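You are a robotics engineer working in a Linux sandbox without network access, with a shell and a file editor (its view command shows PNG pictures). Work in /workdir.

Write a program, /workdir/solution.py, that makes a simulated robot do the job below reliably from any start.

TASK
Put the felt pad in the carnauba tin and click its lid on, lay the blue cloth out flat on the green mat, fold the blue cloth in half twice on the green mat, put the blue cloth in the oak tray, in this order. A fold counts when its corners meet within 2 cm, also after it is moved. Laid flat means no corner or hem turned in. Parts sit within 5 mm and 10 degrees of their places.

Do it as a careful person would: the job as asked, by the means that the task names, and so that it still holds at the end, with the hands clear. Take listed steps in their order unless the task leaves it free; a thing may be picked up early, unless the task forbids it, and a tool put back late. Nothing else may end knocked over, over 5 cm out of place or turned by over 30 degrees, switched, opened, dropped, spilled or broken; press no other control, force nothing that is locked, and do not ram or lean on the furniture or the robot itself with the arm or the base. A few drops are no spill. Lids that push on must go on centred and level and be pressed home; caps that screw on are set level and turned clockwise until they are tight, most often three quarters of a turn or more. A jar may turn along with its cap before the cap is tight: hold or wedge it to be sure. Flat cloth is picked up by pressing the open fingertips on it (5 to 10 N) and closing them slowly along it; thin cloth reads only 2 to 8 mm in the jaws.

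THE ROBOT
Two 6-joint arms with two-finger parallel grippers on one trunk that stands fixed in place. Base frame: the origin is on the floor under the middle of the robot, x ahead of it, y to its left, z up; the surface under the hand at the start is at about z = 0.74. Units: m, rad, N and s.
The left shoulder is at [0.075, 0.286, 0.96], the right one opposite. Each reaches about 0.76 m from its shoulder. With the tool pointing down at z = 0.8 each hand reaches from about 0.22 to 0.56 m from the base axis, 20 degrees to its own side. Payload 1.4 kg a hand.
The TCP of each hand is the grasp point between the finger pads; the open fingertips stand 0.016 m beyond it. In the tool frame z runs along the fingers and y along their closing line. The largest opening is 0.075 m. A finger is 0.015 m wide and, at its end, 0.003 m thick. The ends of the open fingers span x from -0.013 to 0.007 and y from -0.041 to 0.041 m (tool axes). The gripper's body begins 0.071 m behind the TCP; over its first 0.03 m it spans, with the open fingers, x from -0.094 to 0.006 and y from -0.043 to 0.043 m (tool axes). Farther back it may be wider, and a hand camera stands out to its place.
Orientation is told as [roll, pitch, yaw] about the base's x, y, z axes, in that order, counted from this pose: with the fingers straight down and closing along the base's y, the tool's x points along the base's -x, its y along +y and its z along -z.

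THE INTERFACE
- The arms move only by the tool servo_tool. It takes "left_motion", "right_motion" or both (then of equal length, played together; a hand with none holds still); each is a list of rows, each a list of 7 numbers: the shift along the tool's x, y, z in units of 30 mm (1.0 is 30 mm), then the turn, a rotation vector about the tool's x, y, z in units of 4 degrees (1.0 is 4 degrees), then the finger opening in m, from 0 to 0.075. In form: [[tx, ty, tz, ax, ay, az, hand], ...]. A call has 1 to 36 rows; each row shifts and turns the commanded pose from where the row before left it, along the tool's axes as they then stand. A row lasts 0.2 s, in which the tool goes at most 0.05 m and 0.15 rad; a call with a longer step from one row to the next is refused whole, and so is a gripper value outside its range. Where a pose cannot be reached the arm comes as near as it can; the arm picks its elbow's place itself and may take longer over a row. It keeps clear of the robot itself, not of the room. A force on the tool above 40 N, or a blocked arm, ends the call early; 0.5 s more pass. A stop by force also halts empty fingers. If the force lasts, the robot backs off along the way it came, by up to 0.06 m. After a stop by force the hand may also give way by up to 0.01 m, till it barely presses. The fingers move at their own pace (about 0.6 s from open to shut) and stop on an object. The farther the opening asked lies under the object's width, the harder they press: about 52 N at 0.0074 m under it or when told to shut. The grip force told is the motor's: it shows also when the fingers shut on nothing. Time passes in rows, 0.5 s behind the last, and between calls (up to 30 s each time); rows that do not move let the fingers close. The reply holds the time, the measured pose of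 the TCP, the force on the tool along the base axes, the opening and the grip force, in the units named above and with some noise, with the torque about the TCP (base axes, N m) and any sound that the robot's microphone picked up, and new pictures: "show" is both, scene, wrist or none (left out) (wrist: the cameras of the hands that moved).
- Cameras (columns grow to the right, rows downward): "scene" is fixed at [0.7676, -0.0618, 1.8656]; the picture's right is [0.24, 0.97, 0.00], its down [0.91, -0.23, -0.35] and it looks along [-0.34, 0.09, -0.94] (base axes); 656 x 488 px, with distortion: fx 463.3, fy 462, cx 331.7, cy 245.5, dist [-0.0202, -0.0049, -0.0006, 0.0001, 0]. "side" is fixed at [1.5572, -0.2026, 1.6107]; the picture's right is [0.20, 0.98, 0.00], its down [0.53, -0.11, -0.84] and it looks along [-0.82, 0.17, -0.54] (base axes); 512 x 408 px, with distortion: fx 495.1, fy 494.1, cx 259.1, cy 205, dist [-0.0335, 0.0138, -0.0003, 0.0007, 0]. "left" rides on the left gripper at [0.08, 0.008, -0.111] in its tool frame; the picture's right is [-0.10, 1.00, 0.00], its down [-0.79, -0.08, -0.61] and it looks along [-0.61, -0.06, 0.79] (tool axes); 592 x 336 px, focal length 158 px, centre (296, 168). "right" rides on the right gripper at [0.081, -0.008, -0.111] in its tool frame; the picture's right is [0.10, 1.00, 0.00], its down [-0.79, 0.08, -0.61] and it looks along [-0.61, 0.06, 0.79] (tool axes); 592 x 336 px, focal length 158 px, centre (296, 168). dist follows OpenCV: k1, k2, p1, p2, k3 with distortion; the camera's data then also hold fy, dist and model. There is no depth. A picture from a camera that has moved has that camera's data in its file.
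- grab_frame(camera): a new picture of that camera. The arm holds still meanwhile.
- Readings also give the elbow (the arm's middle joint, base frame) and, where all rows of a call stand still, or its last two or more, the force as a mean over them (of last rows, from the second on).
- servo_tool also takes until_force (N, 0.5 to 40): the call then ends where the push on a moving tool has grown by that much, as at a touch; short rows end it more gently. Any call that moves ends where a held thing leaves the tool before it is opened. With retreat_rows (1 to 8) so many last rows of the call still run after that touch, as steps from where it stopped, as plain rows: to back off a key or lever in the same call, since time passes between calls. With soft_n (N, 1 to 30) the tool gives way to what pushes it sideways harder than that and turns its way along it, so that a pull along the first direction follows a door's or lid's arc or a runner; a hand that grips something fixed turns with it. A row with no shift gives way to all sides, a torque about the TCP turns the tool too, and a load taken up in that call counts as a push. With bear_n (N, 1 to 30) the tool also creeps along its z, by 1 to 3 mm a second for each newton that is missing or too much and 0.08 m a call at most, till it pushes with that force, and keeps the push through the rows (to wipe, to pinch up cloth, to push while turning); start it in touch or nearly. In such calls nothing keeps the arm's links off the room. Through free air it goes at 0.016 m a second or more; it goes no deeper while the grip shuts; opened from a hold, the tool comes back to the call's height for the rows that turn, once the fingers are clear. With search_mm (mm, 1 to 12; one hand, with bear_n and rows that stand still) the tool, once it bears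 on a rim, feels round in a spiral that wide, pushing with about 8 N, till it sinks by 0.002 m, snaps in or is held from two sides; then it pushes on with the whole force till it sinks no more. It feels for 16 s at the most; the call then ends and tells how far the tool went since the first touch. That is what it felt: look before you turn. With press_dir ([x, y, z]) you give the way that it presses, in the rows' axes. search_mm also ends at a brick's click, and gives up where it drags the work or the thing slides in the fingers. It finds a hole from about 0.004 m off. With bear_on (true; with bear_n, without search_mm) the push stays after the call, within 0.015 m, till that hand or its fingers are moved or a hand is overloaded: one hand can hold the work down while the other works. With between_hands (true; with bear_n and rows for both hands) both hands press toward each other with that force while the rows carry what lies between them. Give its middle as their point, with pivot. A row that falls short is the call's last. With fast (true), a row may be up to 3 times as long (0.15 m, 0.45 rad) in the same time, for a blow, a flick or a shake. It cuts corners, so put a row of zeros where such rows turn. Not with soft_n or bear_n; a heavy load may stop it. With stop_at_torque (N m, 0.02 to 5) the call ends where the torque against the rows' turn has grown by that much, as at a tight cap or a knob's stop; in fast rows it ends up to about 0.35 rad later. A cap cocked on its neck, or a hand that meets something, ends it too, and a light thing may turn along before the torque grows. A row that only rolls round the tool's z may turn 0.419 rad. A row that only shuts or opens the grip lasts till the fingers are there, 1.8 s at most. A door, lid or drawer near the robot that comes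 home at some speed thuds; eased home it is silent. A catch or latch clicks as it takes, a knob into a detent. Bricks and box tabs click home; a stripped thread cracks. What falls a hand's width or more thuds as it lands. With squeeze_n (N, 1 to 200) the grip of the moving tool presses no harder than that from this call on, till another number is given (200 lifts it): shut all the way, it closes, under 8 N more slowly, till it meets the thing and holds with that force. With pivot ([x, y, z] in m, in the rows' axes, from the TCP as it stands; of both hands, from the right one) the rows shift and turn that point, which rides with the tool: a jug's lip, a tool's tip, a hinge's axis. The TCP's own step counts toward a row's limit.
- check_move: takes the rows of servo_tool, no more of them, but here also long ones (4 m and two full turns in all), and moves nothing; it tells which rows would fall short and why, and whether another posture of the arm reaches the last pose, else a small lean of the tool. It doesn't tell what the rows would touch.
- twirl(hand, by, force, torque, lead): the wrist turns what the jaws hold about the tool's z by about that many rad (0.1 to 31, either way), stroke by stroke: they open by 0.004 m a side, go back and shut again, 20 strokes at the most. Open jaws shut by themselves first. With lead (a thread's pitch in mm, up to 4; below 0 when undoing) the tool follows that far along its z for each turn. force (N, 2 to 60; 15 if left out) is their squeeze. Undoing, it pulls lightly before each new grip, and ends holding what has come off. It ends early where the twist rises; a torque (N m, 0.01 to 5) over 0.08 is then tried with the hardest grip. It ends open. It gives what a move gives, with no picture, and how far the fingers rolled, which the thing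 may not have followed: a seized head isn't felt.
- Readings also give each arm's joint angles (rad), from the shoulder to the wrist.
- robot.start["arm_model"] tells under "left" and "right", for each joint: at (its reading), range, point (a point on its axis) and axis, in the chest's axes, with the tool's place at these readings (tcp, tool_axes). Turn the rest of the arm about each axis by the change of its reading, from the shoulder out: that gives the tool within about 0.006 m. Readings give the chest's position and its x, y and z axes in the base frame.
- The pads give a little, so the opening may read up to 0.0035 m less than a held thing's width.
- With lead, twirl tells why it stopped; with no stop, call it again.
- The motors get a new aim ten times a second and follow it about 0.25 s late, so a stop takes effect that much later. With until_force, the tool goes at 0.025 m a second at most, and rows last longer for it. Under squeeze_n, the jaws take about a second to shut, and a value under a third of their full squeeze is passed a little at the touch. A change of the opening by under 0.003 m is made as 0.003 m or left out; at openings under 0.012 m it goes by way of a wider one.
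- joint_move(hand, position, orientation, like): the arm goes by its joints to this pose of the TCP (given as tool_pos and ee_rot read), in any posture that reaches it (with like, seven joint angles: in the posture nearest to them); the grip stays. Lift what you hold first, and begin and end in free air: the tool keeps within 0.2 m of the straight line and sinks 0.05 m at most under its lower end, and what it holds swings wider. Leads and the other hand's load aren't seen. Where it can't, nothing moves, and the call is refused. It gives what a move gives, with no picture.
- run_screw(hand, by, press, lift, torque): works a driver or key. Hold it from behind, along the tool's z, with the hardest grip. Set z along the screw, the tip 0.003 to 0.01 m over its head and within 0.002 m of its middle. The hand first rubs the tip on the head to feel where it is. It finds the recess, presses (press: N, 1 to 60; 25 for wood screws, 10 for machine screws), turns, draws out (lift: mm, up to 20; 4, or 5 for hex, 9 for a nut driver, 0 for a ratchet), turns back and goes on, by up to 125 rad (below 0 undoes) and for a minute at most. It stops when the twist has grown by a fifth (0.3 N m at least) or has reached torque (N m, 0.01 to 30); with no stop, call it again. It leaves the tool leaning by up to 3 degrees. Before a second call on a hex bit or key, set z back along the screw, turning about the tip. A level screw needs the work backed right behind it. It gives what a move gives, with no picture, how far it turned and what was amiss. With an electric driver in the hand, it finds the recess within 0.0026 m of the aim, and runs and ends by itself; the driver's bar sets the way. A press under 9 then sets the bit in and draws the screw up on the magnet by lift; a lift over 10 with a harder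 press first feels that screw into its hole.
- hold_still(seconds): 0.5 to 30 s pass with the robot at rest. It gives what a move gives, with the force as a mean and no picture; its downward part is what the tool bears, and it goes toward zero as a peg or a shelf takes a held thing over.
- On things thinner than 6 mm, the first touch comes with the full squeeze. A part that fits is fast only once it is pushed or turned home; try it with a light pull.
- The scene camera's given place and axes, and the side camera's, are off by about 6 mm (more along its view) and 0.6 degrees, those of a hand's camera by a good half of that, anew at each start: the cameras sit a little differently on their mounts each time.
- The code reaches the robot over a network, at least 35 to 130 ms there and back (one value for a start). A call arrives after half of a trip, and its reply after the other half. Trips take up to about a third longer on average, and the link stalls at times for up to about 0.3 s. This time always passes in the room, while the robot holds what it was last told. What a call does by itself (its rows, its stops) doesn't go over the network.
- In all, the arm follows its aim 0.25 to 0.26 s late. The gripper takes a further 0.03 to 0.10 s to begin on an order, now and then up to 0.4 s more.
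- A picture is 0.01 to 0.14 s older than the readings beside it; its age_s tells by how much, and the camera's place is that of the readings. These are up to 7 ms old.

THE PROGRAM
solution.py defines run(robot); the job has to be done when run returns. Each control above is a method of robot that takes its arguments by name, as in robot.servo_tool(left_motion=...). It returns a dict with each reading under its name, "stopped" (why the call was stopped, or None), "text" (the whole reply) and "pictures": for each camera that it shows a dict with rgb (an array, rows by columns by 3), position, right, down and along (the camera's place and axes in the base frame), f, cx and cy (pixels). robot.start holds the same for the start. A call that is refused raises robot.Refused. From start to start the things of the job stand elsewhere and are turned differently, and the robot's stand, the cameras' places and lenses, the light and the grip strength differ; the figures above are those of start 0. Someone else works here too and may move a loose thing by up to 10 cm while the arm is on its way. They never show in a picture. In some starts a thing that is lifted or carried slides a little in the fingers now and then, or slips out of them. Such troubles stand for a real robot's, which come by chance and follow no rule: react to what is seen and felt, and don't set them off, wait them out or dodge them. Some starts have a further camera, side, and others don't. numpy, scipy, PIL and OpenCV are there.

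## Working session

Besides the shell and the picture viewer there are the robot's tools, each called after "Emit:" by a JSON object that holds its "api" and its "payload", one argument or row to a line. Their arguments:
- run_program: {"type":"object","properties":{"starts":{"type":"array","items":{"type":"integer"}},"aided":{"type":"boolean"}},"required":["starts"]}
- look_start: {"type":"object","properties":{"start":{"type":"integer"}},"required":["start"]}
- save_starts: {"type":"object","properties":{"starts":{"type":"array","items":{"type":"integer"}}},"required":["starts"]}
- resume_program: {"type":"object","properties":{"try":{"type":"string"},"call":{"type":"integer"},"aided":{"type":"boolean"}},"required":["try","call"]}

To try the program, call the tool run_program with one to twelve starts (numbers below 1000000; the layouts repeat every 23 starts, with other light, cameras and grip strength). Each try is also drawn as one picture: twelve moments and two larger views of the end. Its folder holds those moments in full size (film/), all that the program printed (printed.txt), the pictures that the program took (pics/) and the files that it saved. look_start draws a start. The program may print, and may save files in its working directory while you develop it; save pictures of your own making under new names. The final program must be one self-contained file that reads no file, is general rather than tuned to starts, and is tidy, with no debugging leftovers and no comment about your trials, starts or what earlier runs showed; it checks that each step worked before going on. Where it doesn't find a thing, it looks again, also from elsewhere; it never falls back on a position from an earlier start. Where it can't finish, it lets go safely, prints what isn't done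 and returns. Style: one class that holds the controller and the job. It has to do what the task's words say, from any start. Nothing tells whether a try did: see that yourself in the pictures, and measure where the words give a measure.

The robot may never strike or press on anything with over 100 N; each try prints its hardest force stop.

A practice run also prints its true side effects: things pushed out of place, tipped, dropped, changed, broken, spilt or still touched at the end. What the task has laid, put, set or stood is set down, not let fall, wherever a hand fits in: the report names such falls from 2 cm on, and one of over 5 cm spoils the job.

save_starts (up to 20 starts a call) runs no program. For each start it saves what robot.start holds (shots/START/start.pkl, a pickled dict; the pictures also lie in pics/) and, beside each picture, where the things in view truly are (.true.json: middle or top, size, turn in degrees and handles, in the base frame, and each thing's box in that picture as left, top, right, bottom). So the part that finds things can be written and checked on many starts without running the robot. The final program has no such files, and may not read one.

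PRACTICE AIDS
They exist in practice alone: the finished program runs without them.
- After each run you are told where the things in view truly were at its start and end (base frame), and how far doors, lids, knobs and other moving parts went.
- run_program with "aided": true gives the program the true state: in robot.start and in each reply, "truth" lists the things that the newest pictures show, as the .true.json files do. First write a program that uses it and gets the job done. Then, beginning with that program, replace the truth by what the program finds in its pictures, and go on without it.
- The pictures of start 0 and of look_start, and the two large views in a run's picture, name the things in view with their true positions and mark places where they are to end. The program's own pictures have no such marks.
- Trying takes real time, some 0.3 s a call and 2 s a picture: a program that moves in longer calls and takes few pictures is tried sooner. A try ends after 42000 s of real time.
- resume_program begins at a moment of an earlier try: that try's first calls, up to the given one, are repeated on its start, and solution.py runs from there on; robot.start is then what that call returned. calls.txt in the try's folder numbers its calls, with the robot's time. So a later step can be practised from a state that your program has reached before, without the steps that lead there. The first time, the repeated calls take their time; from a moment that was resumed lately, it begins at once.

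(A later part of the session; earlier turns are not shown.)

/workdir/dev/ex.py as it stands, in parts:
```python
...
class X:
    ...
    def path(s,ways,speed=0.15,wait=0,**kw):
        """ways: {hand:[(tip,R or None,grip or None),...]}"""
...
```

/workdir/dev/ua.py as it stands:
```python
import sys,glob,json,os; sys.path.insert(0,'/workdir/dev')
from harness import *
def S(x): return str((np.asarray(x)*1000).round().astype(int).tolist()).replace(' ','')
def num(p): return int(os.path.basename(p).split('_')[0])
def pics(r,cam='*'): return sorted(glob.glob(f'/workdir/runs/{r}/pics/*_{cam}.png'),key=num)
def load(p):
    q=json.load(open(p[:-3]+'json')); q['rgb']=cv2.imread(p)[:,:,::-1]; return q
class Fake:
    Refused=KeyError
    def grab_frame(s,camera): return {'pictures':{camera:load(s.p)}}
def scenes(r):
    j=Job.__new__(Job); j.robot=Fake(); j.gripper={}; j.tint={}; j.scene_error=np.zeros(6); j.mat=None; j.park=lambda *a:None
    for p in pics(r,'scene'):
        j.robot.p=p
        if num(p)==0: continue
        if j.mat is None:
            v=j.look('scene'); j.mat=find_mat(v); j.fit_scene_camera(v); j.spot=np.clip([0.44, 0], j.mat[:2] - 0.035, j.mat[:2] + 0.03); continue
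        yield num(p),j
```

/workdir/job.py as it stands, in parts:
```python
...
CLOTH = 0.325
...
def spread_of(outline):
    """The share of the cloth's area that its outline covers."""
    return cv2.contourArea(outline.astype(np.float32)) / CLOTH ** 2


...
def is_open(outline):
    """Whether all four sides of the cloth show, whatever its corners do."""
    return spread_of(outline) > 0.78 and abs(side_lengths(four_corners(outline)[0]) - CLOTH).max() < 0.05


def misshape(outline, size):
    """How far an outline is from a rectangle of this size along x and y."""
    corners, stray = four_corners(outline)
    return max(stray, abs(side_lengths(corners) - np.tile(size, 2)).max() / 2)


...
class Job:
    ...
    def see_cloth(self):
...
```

```bash
cd /workdir && cat > dev/u2.py <<'EOF'
import sys; sys.path.insert(0,'/workdir/dev')
from ua import *
for r in sorted(glob.glob(f'/workdir/runs/{sys.argv[1]}*')):
    r=os.path.basename(r); out=[r[-3:]+':']; W=[(num(p),p.split('_')[-1][0]) for p in pics(r) if p.endswith(('left.png','right.png'))]; last=0
    for n,j in scenes(r):
        w=''.join(c for k,c in W if last<k<n); dn=n-last; last=n
        try: o=j.see_cloth()
        except RuntimeError: out.append('?'); continue
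        if len(out)==1 and spread_of(o)<.3 and n<130: continue
        m=[misshape(o,s) for s in ((CLOTH,CLOTH),(CLOTH/2,CLOTH),(CLOTH,CLOTH/2),(CLOTH/2,CLOTH/2))]
        w={'lrlr':'WAD','lrlrlr':'MID','lr':'Q','l':'C','r':'C'}.get(w,w)
        if not w and dn>17: w='a'
        out.append(w+('%d'%(m[0]*1000) if is_open(o) else 'HSF'[np.argmin(m[1:])]+'%d'%(min(m[1:])*1000) if min(m[1:])<.025 else '%d%%'%(100*spread_of(o))))
    print(*out)
EOF
python dev/u2.py 217
```

```text
300: a45% a62% a13 C12 12 11 11 12 a33% 33% 33% 33% 33% 33% 33% 33% 33% 33% 33% 33% 33% 33% 33% 33% 33% 33% a31% a68% a14 C7 5 4 Q5 7 4 WADH11 S8 rlrlrF9 F9 F10 F14 F13
301: a44% a16 C8 4 4 WAD83% 83% a10 8 5 MID81% 81% a14 12 6 5 MID80% 80% a11 8 6 MIDH7 S4 rlrlrF7 F7 F8 F10 F9 a35% a49% a11 9 5 Q5 4 5 5 Q83% 83% a11 7 4 MIDH5 S5 rlrlrF4 F4 F3 F8 F8 CF8
302: a44% a78% a11 C6 4 WAD84% 84% a17 11 4 WAD83% 83% a8 4 4 WAD82% 82% a9 5 MIDH4 S3 rlrlrF5 F5 F6 F5 F6 F6 aH23 a45% a52% a65% a64% a82% 85% a11 C10 7 6 7 6 C7 a14 C10 7 7 8 C7 7 Q7 7 8 C10 a24 20 C22 16 16 19 a12 C10 7 6 6 C5 Q6 6 WAD82% 82% a14 16 7 C6 MIDH7 S8 rlrlrF8 F8 a26% 31% a52% a16 C18 C17 a84% a79% a7 6 8 9 8 C4 MIDH7 S8 rlrlrF4 F4 F4 F3 F6 F6 F6
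303: a37% a52% a69% a13 10 8 5 Q6 4 4 3 WADH7 S9 rlrlrF13 F13 aF22 28% a51% a74% a14 C14 a77% a87% a17 C18 12 3 MIDH7 S10 rlrlrF8 F8 F6 F4 F4 a24% a42% a30 C27 C28 a26 C27 a80% a84% a17 7 6 6 5 MIDH4 S5 rlrlrF6 F7 F8 F7 F7 F8
304: a27% a74% a88% a12 C12 12 11 a19 C20 C19 a12 8 4 MIDH5 S5 rlrlrF6 F6 F5 F6 F6 F5 28% a54% a79% 28 C29 C29 a10 4 3 3 4 MIDH7 S8 rlrlrF5 F6 F5 F4 F4 F4 F4
305: a30% aS22 a46% a8 6 C5 3 Q3 3 WADH4 S3 rlrlrF4 F4 F4 F6 F6 F6
306: rrr23% rr23% rrr23% rr23%
307: a47% a84% a11 5 4 Q4 4 4 4 Q82% 82% a7 4 5 MIDH7 S9 rlrlrF6 F5 28% a41% a44% a46% a16 C10 12 C11 C10 12 a13 C13 a21 C21 C20 19 16 a14 9 5 Q5 5 5 4 WADH10 S8 rlrlrF5 F5 F4 F4 F4 F4 F4
308: a30% a64% a10 4 3 MIDH8 S9 rlrlrF7 F7 aF19 24% a25% 30% a61% a7 4 3 Q3 5 3 3 3 WADH6 S11 rlrlrF7 F7 F6 F8 F8 a28% a43% a86% a10 7 4 4 5 Q5 4 4 4 4 WADH8 S9 rlrlrF13 F13 a32% a37% a56% a55% a55% 36% a56% a15 C11 C6 5 Q8 7 7 Q83% 83% a8 5 4 Q5 5 4 4 Q82% 82% a6 4 5 MIDH4 S4 rlrlrF5 F6 F4 F7 F7 F6
309: a35% a74% a10 C8 9 10 C7 MIDH6 S8 rlrlrF4 F4 F4 F3 F3 F3
310: a38% a69% a84% a74% a19 C19 a80% a17 C13 10 8 C7 MIDH11 S8 rlrlrF6 F6 43% a69% a13 C11 6 5 Q6 7 6 Q82% 82% a11 7 5 Q5 4 5 5 4 WADH4 S4 rlrlrF6 F6 aF17 a30% aH10 a12 7 4 6 Q4 4 4 Q82% 82% a10 5 4 WAD82% 82% a16 C9 5 5 Q7 5 5 4 Q83% 83% a8 6 6 Q5 5 4 WADH5 S4 rlrlrF8 F8 F8 F8 F7 F7 CF7
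311: a24% a45% a77% a31% a49% 39% a63% a11 9 8 C6 Q8 7 8 7 8 C8 a14 C13 8 9 a16 C16 8 9 a80% a28 28 7 7 7 7 C7 a9 7 6 6 C5 Q6 5 4 4 5 WADH4 S4 rlrlrF8 F8 a17% aH15 a16 C13 10 C9 9 10 10 a12 C13 9 8 C6 C6 Q6 6 7 C4 Q83% 83% a10 9 5 Q4 3 3 WADH5 S2 rlrlrF11 F11 a16% aH18 a15 C7 7 6 7 C5 Q5 7 6 4 4 WADH6 S7 rlrlrF10 F10 a14% 29% a53% a77% 77% C76%
```

```bash
cd /workdir; wc -l src/*.py; cat src/70_cloth.py
```

```text
   73 src/10_head.py
  227 src/20_geom.py
  152 src/30_vision.py
  101 src/40_tray_vision.py
  149 src/42_cloth_vision.py
  243 src/50_ctrl.py
  246 src/60_tray.py
  582 src/70_cloth.py
    3 src/90_tail.py
 1776 total
    # ------------------------------------------------------------ handling cloth

    def see_cloth(self):
        for _ in range(3):
            self.park()
            self.scene = self.look("scene")
            outline = cloth_outline(self.scene, self.mat)
            if outline is not None:
                return outline
        raise RuntimeError("the blue cloth was not found")

    def sweep(self, *stations, **options):
        """Takes hands through stations, each of which gives every hand's pose."""
        return self.move({hand: [station[hand] for station in stations] for hand in stations[0]}, **options)

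    def grip_at(self, hand, tip, inset=INSET, lean=0.1):
        """The pose on the bench that closes as nearly across a tip of the cloth as the arm allows, or None."""
        point = tip.place + inset * tip.inward
        if by_wall(self.tray, point):
            return None
        point = at_height(point, level_at(self.tray, point))
        out = outward(hand, point)
        twist = wrapped(bearing(tip.inward) - out, np.pi) if tip.yaw is None else wrapped(tip.yaw - out)
        for share in np.linspace(1, 0, 21):
            pose = self.reaching(hand, point, lean, out + share * twist)
            if pose is not None:
                return pose
        return None

    def arms_clear(self, *stations):
        """Whether the arms keep clear of each other in these stations, with a finger's width to spare."""
        motions = {}
        with suppress(RuntimeError, self.robot.Refused):
            for hand, side in SIDE.items():
                poses = [self.as_read(hand, self.nearest_to(hand, shifted(each[hand], [0, -0.01 * side, 0])))
                         for each in stations]
                motions[hand + "_motion"] = [row_between(*step, OPEN) for step in zip([self.aim[hand]] + poses, poses)]
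            return "other arm" not in self.robot.check_move(**motions)["text"]
        return False

    def hover(self, grips, opening):
        """Brings the hands, from outside, to just above their grips; tells whether they got there."""
        middle = np.mean([pose[:3, 3] for pose in grips.values()], axis=0)
        apart = {hand: shifted(pose, 0.05 * UP + (0.12 - min(length(pose[:3, 3] - middle), 0.12))
                               * unit(pose[:3, 3] - middle)) for hand, pose in grips.items()}
        there = all(length(self.tip(hand) - pose[:3, 3]) < 0.04 for hand, pose in grips.items())
        if not (there or self.travel(apart, opening=opening, height=TABLE + 0.08)):
            return False
        self.sweep(raised(grips, 0.019), opening=opening)
        self.settle(raised(grips, 0.016), within=0.002, tries=2)
        self.grips.update(grips)
        return True

    def rake(self, grips, force, opening, drift=(0, 0)):
        """Presses the open fingers on the cloth and closes them slowly along it; gives where the hands end.

        They move on with the drift (a unit vector) so that the leading finger stays in its place.
        """
        closing = self.opening[next(iter(grips))] - opening
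        ends = {hand: shifted(pose, at_height(drift, 0) * closing / 2) for hand, pose in grips.items()}
        self.sweep(grips, pressed(grips, force), rows=2)
        self.sweep(pressed(ends, force), opening=opening, rows=int(closing / 0.0059), squeeze_n=200)
        return ends

    def tighten(self, hands, force):
        """Shuts the fingers step by step, only until they hold so hard: a crushed tuck does not fall open again."""
        for opening in (0.008, 0.0048, 0.0016):
            loose = [hand for hand in hands if self.squeeze(hand) < force and self.opening[hand] > opening + 0.003]
            if loose:
                self.sweep(dict.fromkeys(loose), opening=opening)

    def nip(self, grips, force, drift=(0, 0)):
        """Rakes up a tuck of cloth and lifts it; tells whether it rose evenly, rather than in a wad."""
        grips = self.rake(grips, force, 0.008, drift)
        wadded = any(self.width(hand) > 0.0088 and self.squeeze(hand) > 7 for hand in grips)
        self.tighten(grips, 7)
        self.sweep(raised(grips, 0.002))
        self.tighten(grips, 3)
        self.sweep(raised(grips, 0.02), rows=2)
        return not wadded

    def pinch(self, tips, inset=INSET, opening=PINCH, lean=0.1, drift=(0, 0), thickness=0.0):
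        """Pinches the cloth up at each hand's tip, deeper and wider where that fails; tells whether all hold."""
        for more in (0.0, 0.005, 0.012):
            grips = {hand: self.grip_at(hand, tip, inset + more, lean) for hand, tip in tips.items()
                     if not (more and self.holding(hand))}
            if not grips or any(pose is None for pose in grips.values()):
                break
            grips = raised(grips, thickness)
            if not self.hover(grips, min(opening + 2 * more, WIDE_PINCH)):
                break
            self.nip(grips, max(6.5, 140 * opening) + 200 * more, drift)
        return self.holding(*tips)

    def holding(self, *hands):
        return all(0.0008 < self.width(hand) < 0.025 and self.squeeze(hand) > 0.6 for hand in hands)

    def let_go(self, *hands, opening=PINCH):
        self.sweep(dict.fromkeys(hands), opening=opening)
        self.withdraw(*hands)

    def set_down(self, *hands, opening=PINCH):
        """Lets go of the cloth; where a carry ended early, only after lowering it onto the bench."""
        for hand in hands:
            x, y, height = self.tip(hand) - TABLE * UP
            if height > 0.03 and self.holding(hand):
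                place = [np.clip(x, self.mat[0] - 0.05, 0.58), max(y, self.mat[1] - 0.05)]
                self.carry([{hand: placed(self.pose(hand), at_height(place, TABLE + up))} for up in (height, 0.015)])
        self.let_go(*hands, opening=opening)

    def withdraw(self, *hands):
        self.sweep({hand: shifted(self.aimed(hand), 0.02 * UP - 0.03 * self.aimed(hand)[:3, 2]) for hand in hands},
                   speed=0.12)

    def carry(self, stations, speed=0.2):
        """Takes hands smoothly through stations, as nearly as they reach; tells whether all still hold."""
        steps = []
        for first, second in zip([{hand: self.aimed(hand) for hand in stations[0]}] + stations, stations):
            count = max(rows_between(first[hand], second[hand], 0.95 * speed) for hand in first)
            steps += [{hand: self.nearest_to(hand, blend(first[hand], second[hand], (row + 1) / count))
                       for hand in first} for row in range(count)]
        return self.sweep(*steps, speed=speed, calm=True) and self.holding(*stations[0])

    def lined_up(self, middle, angle, gap, height, tilt=0.0):
        """A station for both hands on such a line, set against it as at the pinch, then tilted about it."""
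        station, change = {}, angle - line_between(self.grips)[1]
        for hand, side in SIDE.items():
            yaw = yaw_of(self.grips[hand])
            pose = tilted(turned(self.grips[hand], np.clip(yaw + change, -2.2, 2.2) - yaw), angle - np.pi / 2, tilt)
            station[hand] = placed(pose, at_height(middle + side * gap / 2 * heading(angle), TABLE + height))
        return station

    def hoisting(self, middle, gap, height):
        """Stations that lift what both hands hold until it hangs, and bring them abreast."""
        first_middle, first_angle, _ = line_between(self.grips)
        return [self.lined_up(first_middle + moved * (middle - first_middle),
                              first_angle + swung * wrapped(np.pi / 2 - first_angle), gap, height)
                for moved, swung in ((0.4, 0.3), (0.7, 0.7), (1.0, 1.0))]

    def stretch(self):
        """Draws the hands apart until the cloth between them is taut; tells how far apart that is."""
        for _ in range(10):
            self.sweep({hand: shifted(self.aimed(hand), [0, 0.015 * side, 0]) for hand, side in SIDE.items()}, rows=2)
            gap = self.tip("left")[1] - self.tip("right")[1]
            if self.aimed("left")[1, 3] - self.aimed("right")[1, 3] - gap > 0.014 or not self.holding(*SIDE):
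                break
        return gap

    def hang_out(self, outline, spent):
        """Lifts the cloth by its outermost tip in reach and draws it out, so that its farthest corner trails."""
        x, y, middle = self.spot[0] - 0.02, max(self.mat[1] - 0.09, -0.15), outline.mean(axis=0)
        tips = sorted(tips_of(outline), key=lambda tip: 0.1 * near_any(tip, spent) - length(tip.place - middle))
        anywhere = [Tip(place + part * (middle - place), np.pi, unit(middle - place))
                    for part in (0, 0.4, 0.8) for place in outline[::20]]
        for hand, tip in [*product(SIDE, tips), *product(SIDE, anywhere)]:
            if self.grip_at(hand, tip) is not None:
                if self.pinch({hand: tip}):
                    way = [(np.clip(y, tip.place[1] - 0.2, tip.place[1] + 0.1), 0.47), (y, 0.47), (y + 0.08, 0.4),
                           (y + 0.4, 0.06), (y + 0.48, 0.01)]
                    self.carry([{hand: leaning([x, across, TABLE + height], -0.6 * SIDE[hand], 0.1)}
                                for across, height in way])
                return self.set_down(hand)
        raise RuntimeError("the cloth lies out of reach")

    def laying(self, way, start, end):
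        """Places and heights through which to lay hanging cloth down this way, along x from start to end."""
        span = np.clip(start, max(0.26, self.mat[0] - MAT / 2 - 0.02), 0.73) - end[0]
        return [(end + [np.clip(span, -to_go, to_go), 0], height) for to_go, height in way]

    def lay_out(self, tips, way):
        """Lifts the cloth by two tips, stretches it and lays it down along the way, clear of the tray."""
        if self.pinch(tips):
            gap = max(line_between(self.grips)[2] - 0.035, 0.16)
            if self.carry(self.hoisting(way[0][0], gap, way[0][1] + 0.015)):
                gap = self.stretch() - 0.008
            spare = [0, max(0, gap - 0.3) / 2]
            self.carry([self.lined_up(place + spare, np.pi / 2, gap, height) for place, height in way], 0.16)
        self.set_down(*SIDE)

    def lay_way(self, tips, inward):
        """The way to lay the cloth by these tips, toward the robot or away from it; None if the arms cannot."""
        self.grips = {hand: self.grip_at(hand, tip) for hand, tip in tips.items()}
        if any(pose is None for pose in self.grips.values()):
            return None
        end = self.spot[0] - 0.155 if inward else max(0.66, self.spot[0] + 0.147)
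        way = self.laying(LAYING, 1.0 * inward, np.array([end, self.spot[1]]))
        gap = max(line_between(self.grips)[2] - 0.035, 0.16)
        stations = [raised(self.grips, 0.08), self.grips, *self.hoisting(way[0][0], gap, way[0][1])]
        return way if self.arms_clear(*stations, self.lined_up(way[-1][0], np.pi / 2, gap, 0.02)) else None

    def plan_lay(self, outline, spent, turn_over):
        """The best tips that both hands can lay the cloth out by and the way to lay it, or None."""
        for tips, beyond in pairs_of(outline, spent):
            abreast = bearing(tips["left"].place - tips["right"].place) - np.pi / 2
            for tips in tips, {hand: tip._replace(yaw=abreast) for hand, tip in tips.items()}:
                way = self.lay_way(tips, beyond != turn_over)
                if way is not None:
                    return tips, way
        return None

    def fingertip_at(self, hand, place):
        return self.nearest_to(hand, leaning(at_height(place, TABLE + 0.001), outward(hand, place), 0.2))

    def pull_hem(self, corners, hem, shifts):
        """Presses on both ends of a hem, draws them apart and slides them on by the shifts."""
        ends = [tip.place + 0.036 * tip.inward for tip in (corner_tip(corners, index) for index in hem)]
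        apart = at_height(unit(ends[0] - ends[1]), 0)
        stations = [{hand: self.fingertip_at(hand, place) for hand, place in zip(SIDE, ends + part * shifts)}
                    for part in np.linspace(0, 1, 6)]
        above = raised(stations[0], 0.025)
        if self.arms_clear(raised(above, 0.08), stations[0], stations[-1]) and self.travel(above, opening=0.0):
            self.settle(above, within=0.004, tries=1)
            self.sweep(stations[0], pressed(stations[0], 5), rows=2)
            goals = shifts + [self.tip(hand)[:2] for hand in SIDE]
            self.sweep(*({hand: pushing(hand, shifted(pose, 0.01 * SIDE[hand] * apart), 4 * SIDE[hand] * apart - 5 * UP)
                          for hand, pose in station.items()} for station in stations), speed=0.08)
            for _ in range(2):
                lags = np.clip(goals - [self.tip(hand)[:2] for hand in SIDE], -0.02, 0.02)
                self.sweep({hand: shifted(self.aimed(hand), [lag, lags[:, 1].mean(), 0])
                            for hand, lag in zip(SIDE, lags[:, 0])}, speed=0.08)
            self.sweep(raised({hand: self.pose(hand) for hand in SIDE}, 0.04))

    def flip_corner(self, corners, index, short):
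        """Slips a finger under a corner that is turned over and lays it out, while the other hand holds the hem.

        Tells whether it opened. If so, it is pushed up into an arch, which bends its crease the other way.
        """
        def shovel(inset, height=0.002, force=0):
            point = at_height(tip.place + inset * tip.inward, TABLE + height)
            pose = leaning(point + at_height(-0.015 * tip.inward, 0.014), yaw, 0.1)
            pose = self.nearest_to(hand, tilted(pose, bearing(-tip.inward), 0.7))
            pose = placed(pose, point + (PINCH / 2 + 0.003) * np.sign(pose[2, 1]) * pose[:3, 1])
            return pushing(hand, pose, -force * UP)

        hand, tip = "right" if index < 2 else "left", corner_tip(corners, index)
        other, out = OTHER[hand], outward(hand, tip.place)
        yaw = out + wrapped(bearing(tip.inward) + np.pi / 2 - out, np.pi)
        pin = corner_tip(corners, 3 - index)
        start = {hand: shovel(2 * short + 0.02, 0.006), other: self.fingertip_at(other, pin.place + 0.06 * pin.inward)}
        if not (self.arms_clear(raised(start, 0.1), start) and self.travel(raised(start, 0.025), opening=PINCH)):
            return False
        self.sweep(raised(start, 0.002), {hand: None, other: pushing(other, start[other], -8 * UP)}, rows=3)
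        self.settle({hand: start[hand]}, tries=2)
        self.go(hand, shovel(2 * short + 0.012, 0.004), shovel(short, 0.004), shovel(0.5 * short, 0.008),
                shovel(0.2 * short, 0.004), shovel(0.2 * short, force=5), speed=0.05)
        ends = outer_corners(self.look(hand), tip, TABLE + 0.004)
        finger = tip.place + self.tip(hand)[:2] - shovel(0)[:2, 3]
        opened = length(ends[0] - ends[1]) < (finger - ends.mean(axis=0)) @ tip.inward
< truncated lines 260-344 >
...ps = {hand: halving_line(self.look(hand) if close_up else self.scene, corners)[hand] for hand in SIDE}
            if not self.hover_at_middles(tips):
                return False
        if not (self.nip(self.grips, 8.5) and self.holding(*SIDE)):
            return False
        misses = [(between_corners(self.look(hand), corners, hand) - self.tip(hand)[:2]) @ heading(tip.yaw + np.pi / 2)
                  for hand, tip in tips.items()]
        return np.abs(misses).max() < 0.0065

    def halve(self, corners):
        """Lifts the cloth by its middle line, so that the halves hang together, and lays them down."""
        if self.pinch_middles(corners):
            middle, _, gap = line_between(self.grips)
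            way = self.laying(HALVING, 1.0, np.array([max(0.37, self.mat[0] - 0.17), middle[1]]))
            if self.carry(self.hoisting(way[0][0], gap + 0.004, way[0][1] + 0.025)):
                self.carry([self.lined_up(place, np.pi / 2, gap + 0.004, height, 0.7) for place, height in way], 0.12)
        self.set_down(*SIDE, opening=0.024)

    def swivel(self, corners, goal, way=1):
        """Presses on two opposite corners of the cloth and gives it a quarter turn, to the left (1) or right (-1)."""
        middle = corners.mean(axis=0)
        angle = way * np.pi / 2 - bearing(corners[1:3].mean(axis=0) - middle)
        tips = {hand: corner_tip(corners, index) for hand, index in zip(SIDE, (2, 0) if way > 0 else (3, 1))}
        stations, bearing_down = [], []
        for part in np.linspace(0, 1, 21):
            frame = np.r_[middle + part * (goal - middle), part * angle]
            points = {hand: from_frame(frame, tip.place + 0.045 * tip.inward - middle) for hand, tip in tips.items()}
            stations.append({hand: self.nearest_to(hand, leaning(at_height(point, TABLE + 0.003),
                                                                 frame[2] - 0.8 * way - 0.5 * SIDE[hand], 0.0))
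                             for hand, point in points.items()})
            bearing_down.append({hand: pushing(hand, pose, at_height(unit(points[hand] - frame[:2]), -6))
                                 for hand, pose in stations[-1].items()})
        self.travel(raised(stations[0], 0.025), opening=0.0)
        self.sweep(stations[0], bearing_down[0], rows=2)
        self.sweep(*bearing_down, speed=0.1)
        self.sweep(stations[-1], raised(stations[-1], 0.04))
        self.park("left")

    def astride(self, hand, corner, ahead, inset, height, tilt=0.0, lean=0.45):
        """A pose that faces the other hand, so far ahead and inward from a corner (a frame) of the cloth."""
        return self.nearest_to(hand, facing(hand, corner, [ahead, inset, height], lean, tilt))

    def see_corner(self, hand, tip, yaw):
        return np.r_[outer_corners(self.look(hand), tip, TABLE + 0.004, 0.15).mean(axis=0), yaw]

    def scoop(self, hand, tip, yaw):
        """Slips one finger under the hem that the other hand holds up, slides it to the corner and shuts the fingers.

        Unlike a pinch this leaves no crease. Gives how far ahead and inward of the corner the fingertips hold.
        """
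        def shovel(ahead, inset, height=0.004, opening=OPEN):
            pose = facing(hand, corner, [ahead, inset, touching + height], 0.3, 0.72)
            return shifted(pose, opening / 2 * SIDE[hand] * pose[:3, 1])

        corner, other, touching = np.r_[tip.place, yaw], OTHER[hand], 0.007
        for more in (0.0, 0.006, 0.012):
            self.go(hand, self.astride(hand, corner, 0.01, 0.0, 0.04), opening=OPEN)
            corner[:2] = np.clip(self.see_corner(hand, tip, yaw)[:2], tip.place - [0.02, 0.035], tip.place + 0.035)
            entry = min(0.06, abs(into_frame(corner, self.tip(other))[1]) / 2) + more
            way_in = shovel(-0.012, -0.01, 0.02), shovel(-0.01, entry), shovel(0.028 + more, entry)
            if not self.arms_clear(*({hand: pose, other: self.aimed(other)} for pose in way_in)):
                break
            self.go(hand, *way_in[:2], pushing(hand, shovel(-0.01, entry, 0.0), -3 * UP))
            touching += self.tip(hand)[2] - shovel(-0.01, entry, 0.0)[2, 3]
            self.go(hand, shovel(-0.01, entry, 0.006))
            self.settle({hand: shovel(-0.01, entry)}, within=0.002, tries=2)
            self.go(hand, shovel(0.028 + more, entry), shovel(0.02, 0.018), speed=0.06)
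            self.go(hand, shovel(0.02, 0.018, 0.003, 0.008), opening=0.008, rows=8, squeeze_n=200)
            self.tighten([hand], 200)
            if self.holding(hand) and (self.width(hand) > TWO_LAYERS or self.squeeze(hand) > 20):
                return into_frame(corner, self.tip(hand)) * [1, -SIDE[hand]]
            self.go(hand, shovel(0.015, 0.018), shovel(-0.02, 0.018, 0.015), opening=OPEN, rows=4)
            self.go(other, shifted(self.aimed(other), 0.008 * UP))
        raise RuntimeError("the finger would not go under the hem")

    def take_end(self, corners, yaw):
        """Gets both near corners of the cloth by their faces, each hand lifting the hem for the other.

        The grippers' bodies overlap while one tilts behind the other: they lean apart before they swing past.
        """
        tips = {"left": corner_tip(corners, 3), "right": corner_tip(corners, 0)}
        left, right = (partial(self.astride, hand, np.r_[tip.place, yaw]) for hand, tip in tips.items())
        if not self.hover({"left": left(0.01, 0.0, 0.025), "right": right(0.01, 0.015, 0.025)}, OPEN):
            raise RuntimeError("the end of the cloth is out of reach")
        place = from_frame(self.see_corner("right", tips["right"], yaw), [END_PINCH / 2 - 0.005, 0])
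        if not self.pinch({"right": Tip(place, np.pi, heading(yaw + np.pi / 2), yaw + np.pi / 2)},
                          0.018, END_PINCH, APART, heading(yaw)):
            raise RuntimeError("the end of the cloth would not stay in the fingers")
        self.go("right", right(END_PINCH, 0.034, 0.052, -0.4), speed=0.1)
        holds = [self.scoop("left", tips["left"], yaw)]
        self.sweep(*({"left": left(0.025, 0.016, 0.024, tilt, APART), "right": right(*place, APART)}
                     for tilt, *place in ((0.72, 0.04, 0.014, 0.022, -0.4), (0.3, 0.035, 0.016, 0.012, 0))), speed=0.1)
        self.go("right", right(0.01, 0.016, 0.015, 0, APART), opening=OPEN, rows=3)
        self.sweep({"left": left(0.04, 0.035, 0.045, -0.35), "right": right(0.01, -0.01, 0.04)}, speed=0.12)
        holds.append(self.scoop("right", tips["right"], yaw))
        self.sweep({"left": left(0.045, 0.016, 0.04, -0.35, APART), "right": right(0.04, 0.016, 0.04, 0.72, APART)},
                   speed=0.1)
        return holds

    def fold_over(self, corners):
        """Lays the near end of the cloth on the far end."""
        def station(back, height, lean=0.45):
            return {hand: self.astride(hand, end, -back - ahead, inset, height, lean=lean)
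                    for hand, end, (ahead, inset) in zip(SIDE, ends, holds + UNFURLING)}

        yaw = bearing(corners[1] + corners[2] - corners[0] - corners[3])
        tips, holds = (corner_tip(corners, 2), corner_tip(corners, 1)), self.take_end(corners, yaw)
        ends = [np.r_[tip.place, yaw] for tip in tips]
        if not self.carry([station(0.24, 0.06, APART), station(0.18, 0.075, APART), station(0.12, 0.07)], 0.1):
            raise RuntimeError("the end of the cloth would not stay in the fingers")
        ends = [self.see_corner(hand, tip, yaw) for hand, tip in zip(SIDE, tips)]
        self.carry([station(0.018, 0.037), station(0.005, 0.02)], 0.1)
        self.settle(station(0.005, 0.02), within=0.002, tries=2)
        self.sweep(station(-0.012, 0.024), opening=0.04, rows=3)
        self.sweep(station(-0.042, 0.023), station(-0.046, 0.06), speed=0.08)

    def steer(self, places, angle):
        """Presses the open fingers on the folded cloth and slides it through places.

        Turns it on the first leg, by as much of the angle as the arm allows, and tells by how much.
        """
        places = np.concatenate([np.linspace(first, second, 16) for first, second in zip(places, places[1:])])
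        for angle, twist in product((angle, angle / 2, 0), (0, -0.3, 0.3, -0.6, 0.6)):
            yaw = (outward("right", places[0]) + outward("right", places[-1]) - angle) / 2 + twist
            poses = [self.reaching("right", at_height(place, TABLE + 0.006), yaw=yaw + angle * min(step / 15, 1))
                     for step, place in enumerate(places)]
            if all(pose is not None for pose in poses):
                break
        else:
            raise RuntimeError("the folded cloth lies out of reach")
        if self.travel({"right": shifted(poses[0], 0.03 * UP)}, opening=OPEN):
            self.go("right", poses[0], pushing("right", poses[0], -6 * UP), rows=2)
            self.go("right", *(pushing("right", pose, -6 * UP) for pose in poses), speed=0.1, rest=1)
            self.go("right", shifted(self.pose("right"), 0.04 * UP))
        return angle

    def see_square(self, opening):
        """Finds the folded cloth, whose open corner lies at about this bearing from its middle."""
        outline = self.see_cloth()
        if misshape(outline, (CLOTH / 2, CLOTH / 2)) > 0.03:
            raise RuntimeError("the cloth is not folded square")
        corners = four_corners(outline)[0]
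        corners = np.roll(corners, -np.argmax(corners @ heading(opening)), axis=0)
        level = level_at(self.tray, corners.mean(axis=0))
        ends = outer_corners(self.scene, corner_tip(corners, 0), level + 0.004)
        tip = Tip(ends.mean(axis=0), np.pi / 2, unit(corners[2] - ends.mean(axis=0)))
        neat, top = top_corner(self.scene, corners, level + 0.008)
        self.square = Square(corners, tip, max(length(ends[0] - ends[1]) - 0.003, *length(ends - top)), neat)

    def check_square(self):
        oversize = side_lengths(self.square.corners)[[3, 0]].max() - CLOTH / 2
        if self.square.apart > 0.02 or self.square.neat < 0.66 or oversize > 0.0105:
            raise RuntimeError("the corners of the cloth do not meet")

    def line_up(self):
        """Slides and turns the folded cloth, a little at a time, until it points at the tray's corner."""
        way = self.tray[2] + self.entry
        start = self.tray[:2] + RUN_UP * heading(way)
        for _ in range(5):
            middle, opening = self.square.corners.mean(axis=0), bearing(-self.square.tip.inward)
            angle = wrapped(way - bearing(corner_tip(self.square.corners, 2).inward))
            if abs(angle) < 0.12 and length(middle - start) < 0.024:
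                break
            goal = start if abs(angle) < 1.15 else (middle + start) / 2
            angle = self.steer([middle, [goal[0], max(middle[1], goal[1])], goal], np.clip(angle, -1.15, 1.15))
            self.see_square(opening + 0.6 * angle)

    # ------------------------------------------------------------ the job

    def fold_twice(self, corners):
        self.halve(corners)
        outline = self.see_cloth()
        if misshape(outline, (CLOTH / 2, CLOTH)) > 0.015:
            raise RuntimeError("the first fold is crooked")
        between_arms = np.clip([0.465, 0], self.mat[:2] - [0.035, 0.1], self.mat[:2] + [0.04, 0.1])
        self.swivel(four_corners(outline)[0], between_arms)
        outline = self.see_cloth()
        if misshape(outline, (CLOTH, CLOTH / 2)) > 0.013:
            raise RuntimeError("the halved cloth would not turn")
        self.fold_over(four_corners(outline)[0])
        self.see_square(np.pi / 4)
        self.check_square()

    def stow_cloth(self):
        """Draws the folded cloth by its closed corner over a corner of the tray and down into the well."""
        self.see_tray(self.tray[:2])
        back = heading(self.tray[2] + self.entry)
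        for _ in range(3):
            if beyond_tray(self.tray, self.square.corners).min() > 0:
                self.line_up()
            tip = corner_tip(self.square.corners, 2)
            out = outward("right", (tip.place + self.tray[:2]) / 2)
            tip = tip._replace(yaw=out + wrapped(bearing(tip.inward) - out, np.pi))
            lean = 0.3 * heading(tip.yaw) @ tip.inward
            if not self.pinch({"right": tip}, 0.015, PINCH, lean, tip.inward, 0.005):
                raise RuntimeError("the corner of the folded cloth could not be taken")
            yaw, to_go = yaw_of(self.grips["right"]), (self.tip("right")[:2] - self.tray[:2]) @ back
            way = [(to_go - 0.015, 0.05)] + [step for step in STOWING if step[0] < to_go]
            self.carry([{"right": leaning(at_height(self.tray[:2] + far * back, TABLE + height), yaw, lean)}
                        for far, height in way], 0.08)
            self.let_go("right", opening=0.03)
            self.see_square(bearing(back))
            if abs(into_frame(self.tray, self.square.corners)).max() < TRAY_OUTER + 0.01:
                return self.check_square()
        raise RuntimeError("the cloth would not go into the tray")

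    def put_cloth_away(self):
        """Lays the cloth flat, folds it and stows it, from the beginning again where a step goes wrong."""
        self.see_tray(self.tray[:2])
        self.slide_tray(self.plan_bench())
        for rounds_left in range(11, -1, -1):
            try:
                self.fold_twice(self.flatten())
                return self.stow_cloth()
            except (RuntimeError, self.robot.Refused) as trouble:
                if not rounds_left or self.reading["time_s"] > PATIENCE:
                    raise
                print(f"Laying the cloth out again after {self.reading['time_s']:.0f} s: {trouble}.")
                self.free_hands()

    def free_hands(self):
        held = [hand for hand in SIDE if self.squeeze(hand) > 1.5]
        if held and self.mat is not None:
            self.set_down(*held, opening=OPEN)

    def survey(self):
        self.calibrate()
        self.spot = np.clip([0.44, 0], self.mat[:2] - 0.035, self.mat[:2] + 0.03)
        self.see_tray(self.mat[:2] - [0, 0.33])
        self.home = self.tray

    def tidy_up(self):
        """Lets go of what is still held, slides the tray back to where it stood and takes the hands away."""
        self.free_hands()
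        if self.home is not None:
            self.see_tray(self.tray[:2])
            self.slide_tray(self.home)
        self.park()

    def run(self):
        steps = [(self.survey, "finding the things"), (self.put_pad_in_tin, "pad into the tin"),
                 (self.put_lid_on, "lid on the tin"), (self.put_cloth_away, "cloth flat, folded twice and in the tray")]
        for todo in (steps, [(self.tidy_up, "tray back in its place, hands clear")]):
            try:
                while todo:
                    todo[0][0]()
                    todo.pop(0)
            except (RuntimeError, self.robot.Refused) as trouble:
                print(f"Stopped: {trouble}. Not done: {'; '.join(name for _, name in todo)}.")
```

```bash
cd /workdir; sed -n 256,350p src/70_cloth.py; cat src/10_head.py
```

```text
        goal, pulled, stuck_at = rectangle(np.r_[self.spot, 0], CLOTH) + SKEW, np.zeros(2), np.full(4, np.inf)
        for moves_left in range(12, -1, -1):
            outline = self.see_cloth()
            if not (moves_left and is_open(outline)):
                break
            corners, short = four_corners(outline)[0], shortfalls(outline)
            shifts = np.clip((goal - corners)[HEMS], [[[0, -0.04]], [[-0.1, -0.04]]], [[[0.1, 0.04]], [[0, 0.04]]])
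            slack = np.minimum(CLOTH - side_lengths(corners)[1::2], 0.02)
            shear = max(abs(shear_of(corners) - shear_of(goal)) - 0.003, 0)
            needs = slack + 0.25 * length(shifts).max(axis=1) + 3 * shear
            needs = (needs - 0.008 * pulled ** 2) * (short.max() < 0.018)
            short *= short < stuck_at - 0.003
            hem, corner = needs.argmax(), short.argmax()
            if short[corner] > (0.014 if needs[hem] > 0.008 else 0.0095):
                if not self.flip_corner(corners, corner, short[corner]):
                    stuck_at[corner] = short[corner]
            elif needs[hem] > 0.008:
                pulled[hem] += 1
                self.pull_hem(corners, HEMS[hem], shifts[hem])
            else:
                break
        return outline

    def flatten(self):
        """Lays the cloth out again and again, by the best corners that show, until it lies flat on the mat.

        What is turned in mostly opens as it trails. So the cloth is swivelled where that is at one of its sides,
        and turned over by the lay where a corner stays tucked under.
        """
        spent, tries, doubt, turned_at = [], 0, 0, None
        for attempt in range(40):
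            outline = self.dress()
            corners, short, spread = four_corners(outline)[0], shortfalls(outline), spread_of(outline)
            if misshape(outline, (CLOTH, CLOTH)) <= 0.0075 and abs(into_frame(self.mat, corners)).max() < MAT / 2:
                side = turned_at != attempt - 1 and attempt < 25 and self.curled_side(corners)
                if not side:
                    return corners
                self.swivel(corners, self.spot + [0.02, 0.03], -side)
                spent, turned_at = [], attempt
                continue
            if self.reading["time_s"] > PATIENCE:
                break
            tries += 1
            worth_laying = tries <= 12 if spread > 0.6 else attempt and tries <= 4
            deep, wide = side_lengths(corners).reshape(2, 2).min(axis=0)
            if worth_laying and spread > 0.7 and deep - wide > 0.03:
                self.swivel(outline[length(outline[:, None] - corners).argmin(axis=0)], self.spot + [0.02, 0.03])
                spent = []
                continue
            doubt = (doubt + 1) * (spread > 0.7)
            if is_open(outline) and short.max() > max(0.0105, (CLOTH - deep) / 2):
                spent, doubt = [corners[short.argmax()]], doubt + (short.max() > 0.015)
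            plan = self.plan_lay(outline, spent, doubt >= 3) if worth_laying else None
            if plan is None:
                self.hang_out(outline, spent)
                spent, tries = [self.tip("left")[:2]], 0
            else:
                self.lay_out(*plan)
                spent, doubt = [self.tip(hand)[:2] for hand in SIDE], doubt * (doubt < 3)
        raise RuntimeError("the cloth would not lie flat")

    def hover_at_middles(self, tips):
        grips = {hand: self.grip_at(hand, tip, 0.018) for hand, tip in tips.items()}
        return all(pose is not None for pose in grips.values()) and self.hover(grips, MIDDLE_PINCH)

    def curled_side(self, corners):
        """The side (1, -1 or 0) on which a near corner curls most: the first fold would tuck it under."""
        self.hover_at_middles(halving_line(self.scene, corners))
        blunt = {0: 0.0135}
        for hand, index in zip(SIDE, HEMS[1]):
            ends = outer_corners(self.look(hand), corner_tip(corners, index), TABLE + 0.003)
            blunt[SIDE[hand]] = length(ends[0] - ends[1])
        return max(blunt, key=blunt.get)

    def pinch_middles(self, corners):
        """Pinches up the middles of the left and right hems; tells whether the fingers drew both halves in alike."""
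        for close_up in (False, True):
            tips = {hand: halving_line(self.look(hand) if close_up else self.scene, corners)[hand] for hand in SIDE}
            if not self.hover_at_middles(tips):
                return False
        if not (self.nip(self.grips, 8.5) and self.holding(*SIDE)):
            return False
        misses = [(between_corners(self.look(hand), corners, hand) - self.tip(hand)[:2]) @ heading(tip.yaw + np.pi / 2)
                  for hand, tip in tips.items()]
        return np.abs(misses).max() < 0.0065

    def halve(self, corners):
        """Lifts the cloth by its middle line, so that the halves hang together, and lays them down."""
        if self.pinch_middles(corners):
            middle, _, gap = line_between(self.grips)
            way = self.laying(HALVING, 1.0, np.array([max(0.37, self.mat[0] - 0.17), middle[1]]))
            if self.carry(self.hoisting(way[0][0], gap + 0.004, way[0][1] + 0.025)):
                self.carry([self.lined_up(place, np.pi / 2, gap + 0.004, height, 0.7) for place, height in way], 0.12)
        self.set_down(*SIDE, opening=0.024)

"""Packs a waxing kit away: pad into the tin, lid on, cloth laid flat, folded twice, into the tray.

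The mat's edges tie the scene camera and both arms into one frame, in which all places are told.
A pose is a 4 x 4 matrix with the tool's axes and the point between the fingertips.
"""
import re
from collections import namedtuple
from contextlib import suppress
from functools import partial
from itertools import permutations, product

import cv2
import numpy as np
from scipy import ndimage
from scipy.optimize import least_squares
from scipy.spatial.transform import Rotation

# The things of the job (m).
TABLE = 0.74
MAT = 0.44
CLOTH = 0.325
TRAY_FLOOR, LEDGE_TOP, TRAY_TOP = TABLE + 0.008, TABLE + 0.018, TABLE + 0.032
TRAY_INNER, TRAY_WALL, TRAY_OUTER, TRAY_LEDGE = 0.104, 0.109, 0.114, 0.198  # from the middle of its well
RUN_UP = 0.31  # from the folded cloth to the middle of the well
Round = namedtuple("Round", "name radius height look bite squeeze", defaults=[None, None])
PAD = Round("felt pad", 0.0195, 0.019, "felt", bite=0.0065, squeeze=15)
TIN = Round("tin", 0.025, 0.032, "wax")  # as it stands out of the ledge
LID = Round("lid", 0.028, 0.013, "metal", bite=0.009, squeeze=200)
RIM = LEDGE_TOP + TIN.height
WAX = LEDGE_TOP + 0.0095  # what the pad lies on in the tin
SEAT = LEDGE_TOP + 0.023  # the lower edge of the lid on the tin
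WOOD, BLUE = -0.25, 0.28  # against the mat, wood is less blue than the first, the cloth more than the second

# The robot.
SIDE = {"left": 1, "right": -1}
OTHER = {"left": "right", "right": "left"}
OPEN, WIDE_PINCH, MIDDLE_PINCH, END_PINCH, PINCH = 0.075, 0.072, 0.061, 0.05, 0.038
TWO_LAYERS = 0.0023  # the least that they read in a light grip
APART = 0.62  # the lean at which two hands that face each other keep their bodies clear
INSET = 0.02  # from a corner of the cloth to the pinch
FEELING = np.array([[0, 0], [-2, 2], [-2, -2], [3, 0], [0, 4], [0, -4]]) / 1000  # steps aside where a part jams
# Ways of laying hanging cloth down (distance still to go, height): shallow while its hem lands.
LAYING = (0.45, 0.32), (0.3, 0.268), (0.195, 0.19), (0.065, 0.045), (0.0, 0.007)
HALVING = (0.26, 0.152), (0.125, 0.103), (0.042, 0.04), (0.0, 0.012)
STOWING = (0.13, 0.047), (0.04, 0.041), (-0.04, 0.035), (-0.097, 0.021)  # from the middle of the well, height
UNFURLING = np.array([[0.007, -0.01], [0.004, 0.003]])  # how far a let-go end falls ahead and outward: left, right
SKEW = 0.002 * np.array([[0, -1], [0, 1], [0, 1], [0, -1]])  # gives the outer layer its longer way round the fold
PATIENCE = 2700  # seconds after which the cloth is not laid out anew
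HEMS = np.array([[2, 1], [3, 0]])  # the corners for the left and the right hand at the far and at the near hem
ROW_TIME, ROW_SHIFT, ROW_TURN, MOST_ROWS = 0.2, 0.03, np.radians(4), 36
UPPER_ARM, FOREARM, WRIST, ELBOW_SET = 0.264, 0.2522, 0.074, 0.2405
TIP_BEYOND_TCP = 0.016
TIP_FROM_WRIST = np.array([0.0441, 0.0, 0.1664 + TIP_BEYOND_TCP])
HAND_CAMERA = np.array([0.081, 0.0, -0.128])
OPEN_TIPS = np.array([[0.0058, -0.0395, 0.0], [0.0058, 0.0395, 0.0]])  # as the hand's camera sees them
JOINTS_LOW = np.array([-1.4, -1.2, 0.75, -1.45, 0.2, -1.95])
JOINTS_HIGH = np.array([1.4, 1.9, 2.9, 1.47, 2.95, 1.95])
JOINTS_SPARE = np.array([0.1, 0.1, 0.15, 0.06, 0.1, 0.1])
JOINT_STIFFNESS = np.array([80.0, 80.0, 80.0, 10.0, 10.0, 10.0])  # N m / rad
TILTS = sorted(0.04 * np.arange(-16, 43), key=abs)
FINGERS_DOWN = np.diag([-1.0, 1.0, -1.0])
UP = np.array([0.0, 0.0, 1.0])

# How an arm differs from its readings: joint offsets (6), sag (4), shift and turn of its
# mount (6), shift and turn of its camera (6). What is usual, and the spread about that.
USUAL_ERRORS = np.r_[0, 0.004, 0.009, 0, 0, 0, 0.001, 0, 0.0073, 0.002, 0, 0, 0, 0, -0.018, 0, np.zeros(6)]
ERROR_SPREAD = np.r_[0.006, 0.008, 0.008, 0.06, 0.02, 0.04, 0.0003, 0.0005, 0.001, 0.0015,
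                     0.025, 0.02, 0.005, 0.003, 0.004, 0.01, 0.0025, 0.0025, 0.004, 0.006, 0.006, 0.006]

Square = namedtuple("Square", "corners tip apart neat")  # folded cloth, open corner, spread there, evenness of its top
Tip = namedtuple("Tip", "place angle inward yaw", defaults=[None])  # yaw: of the hand, if it matters
```

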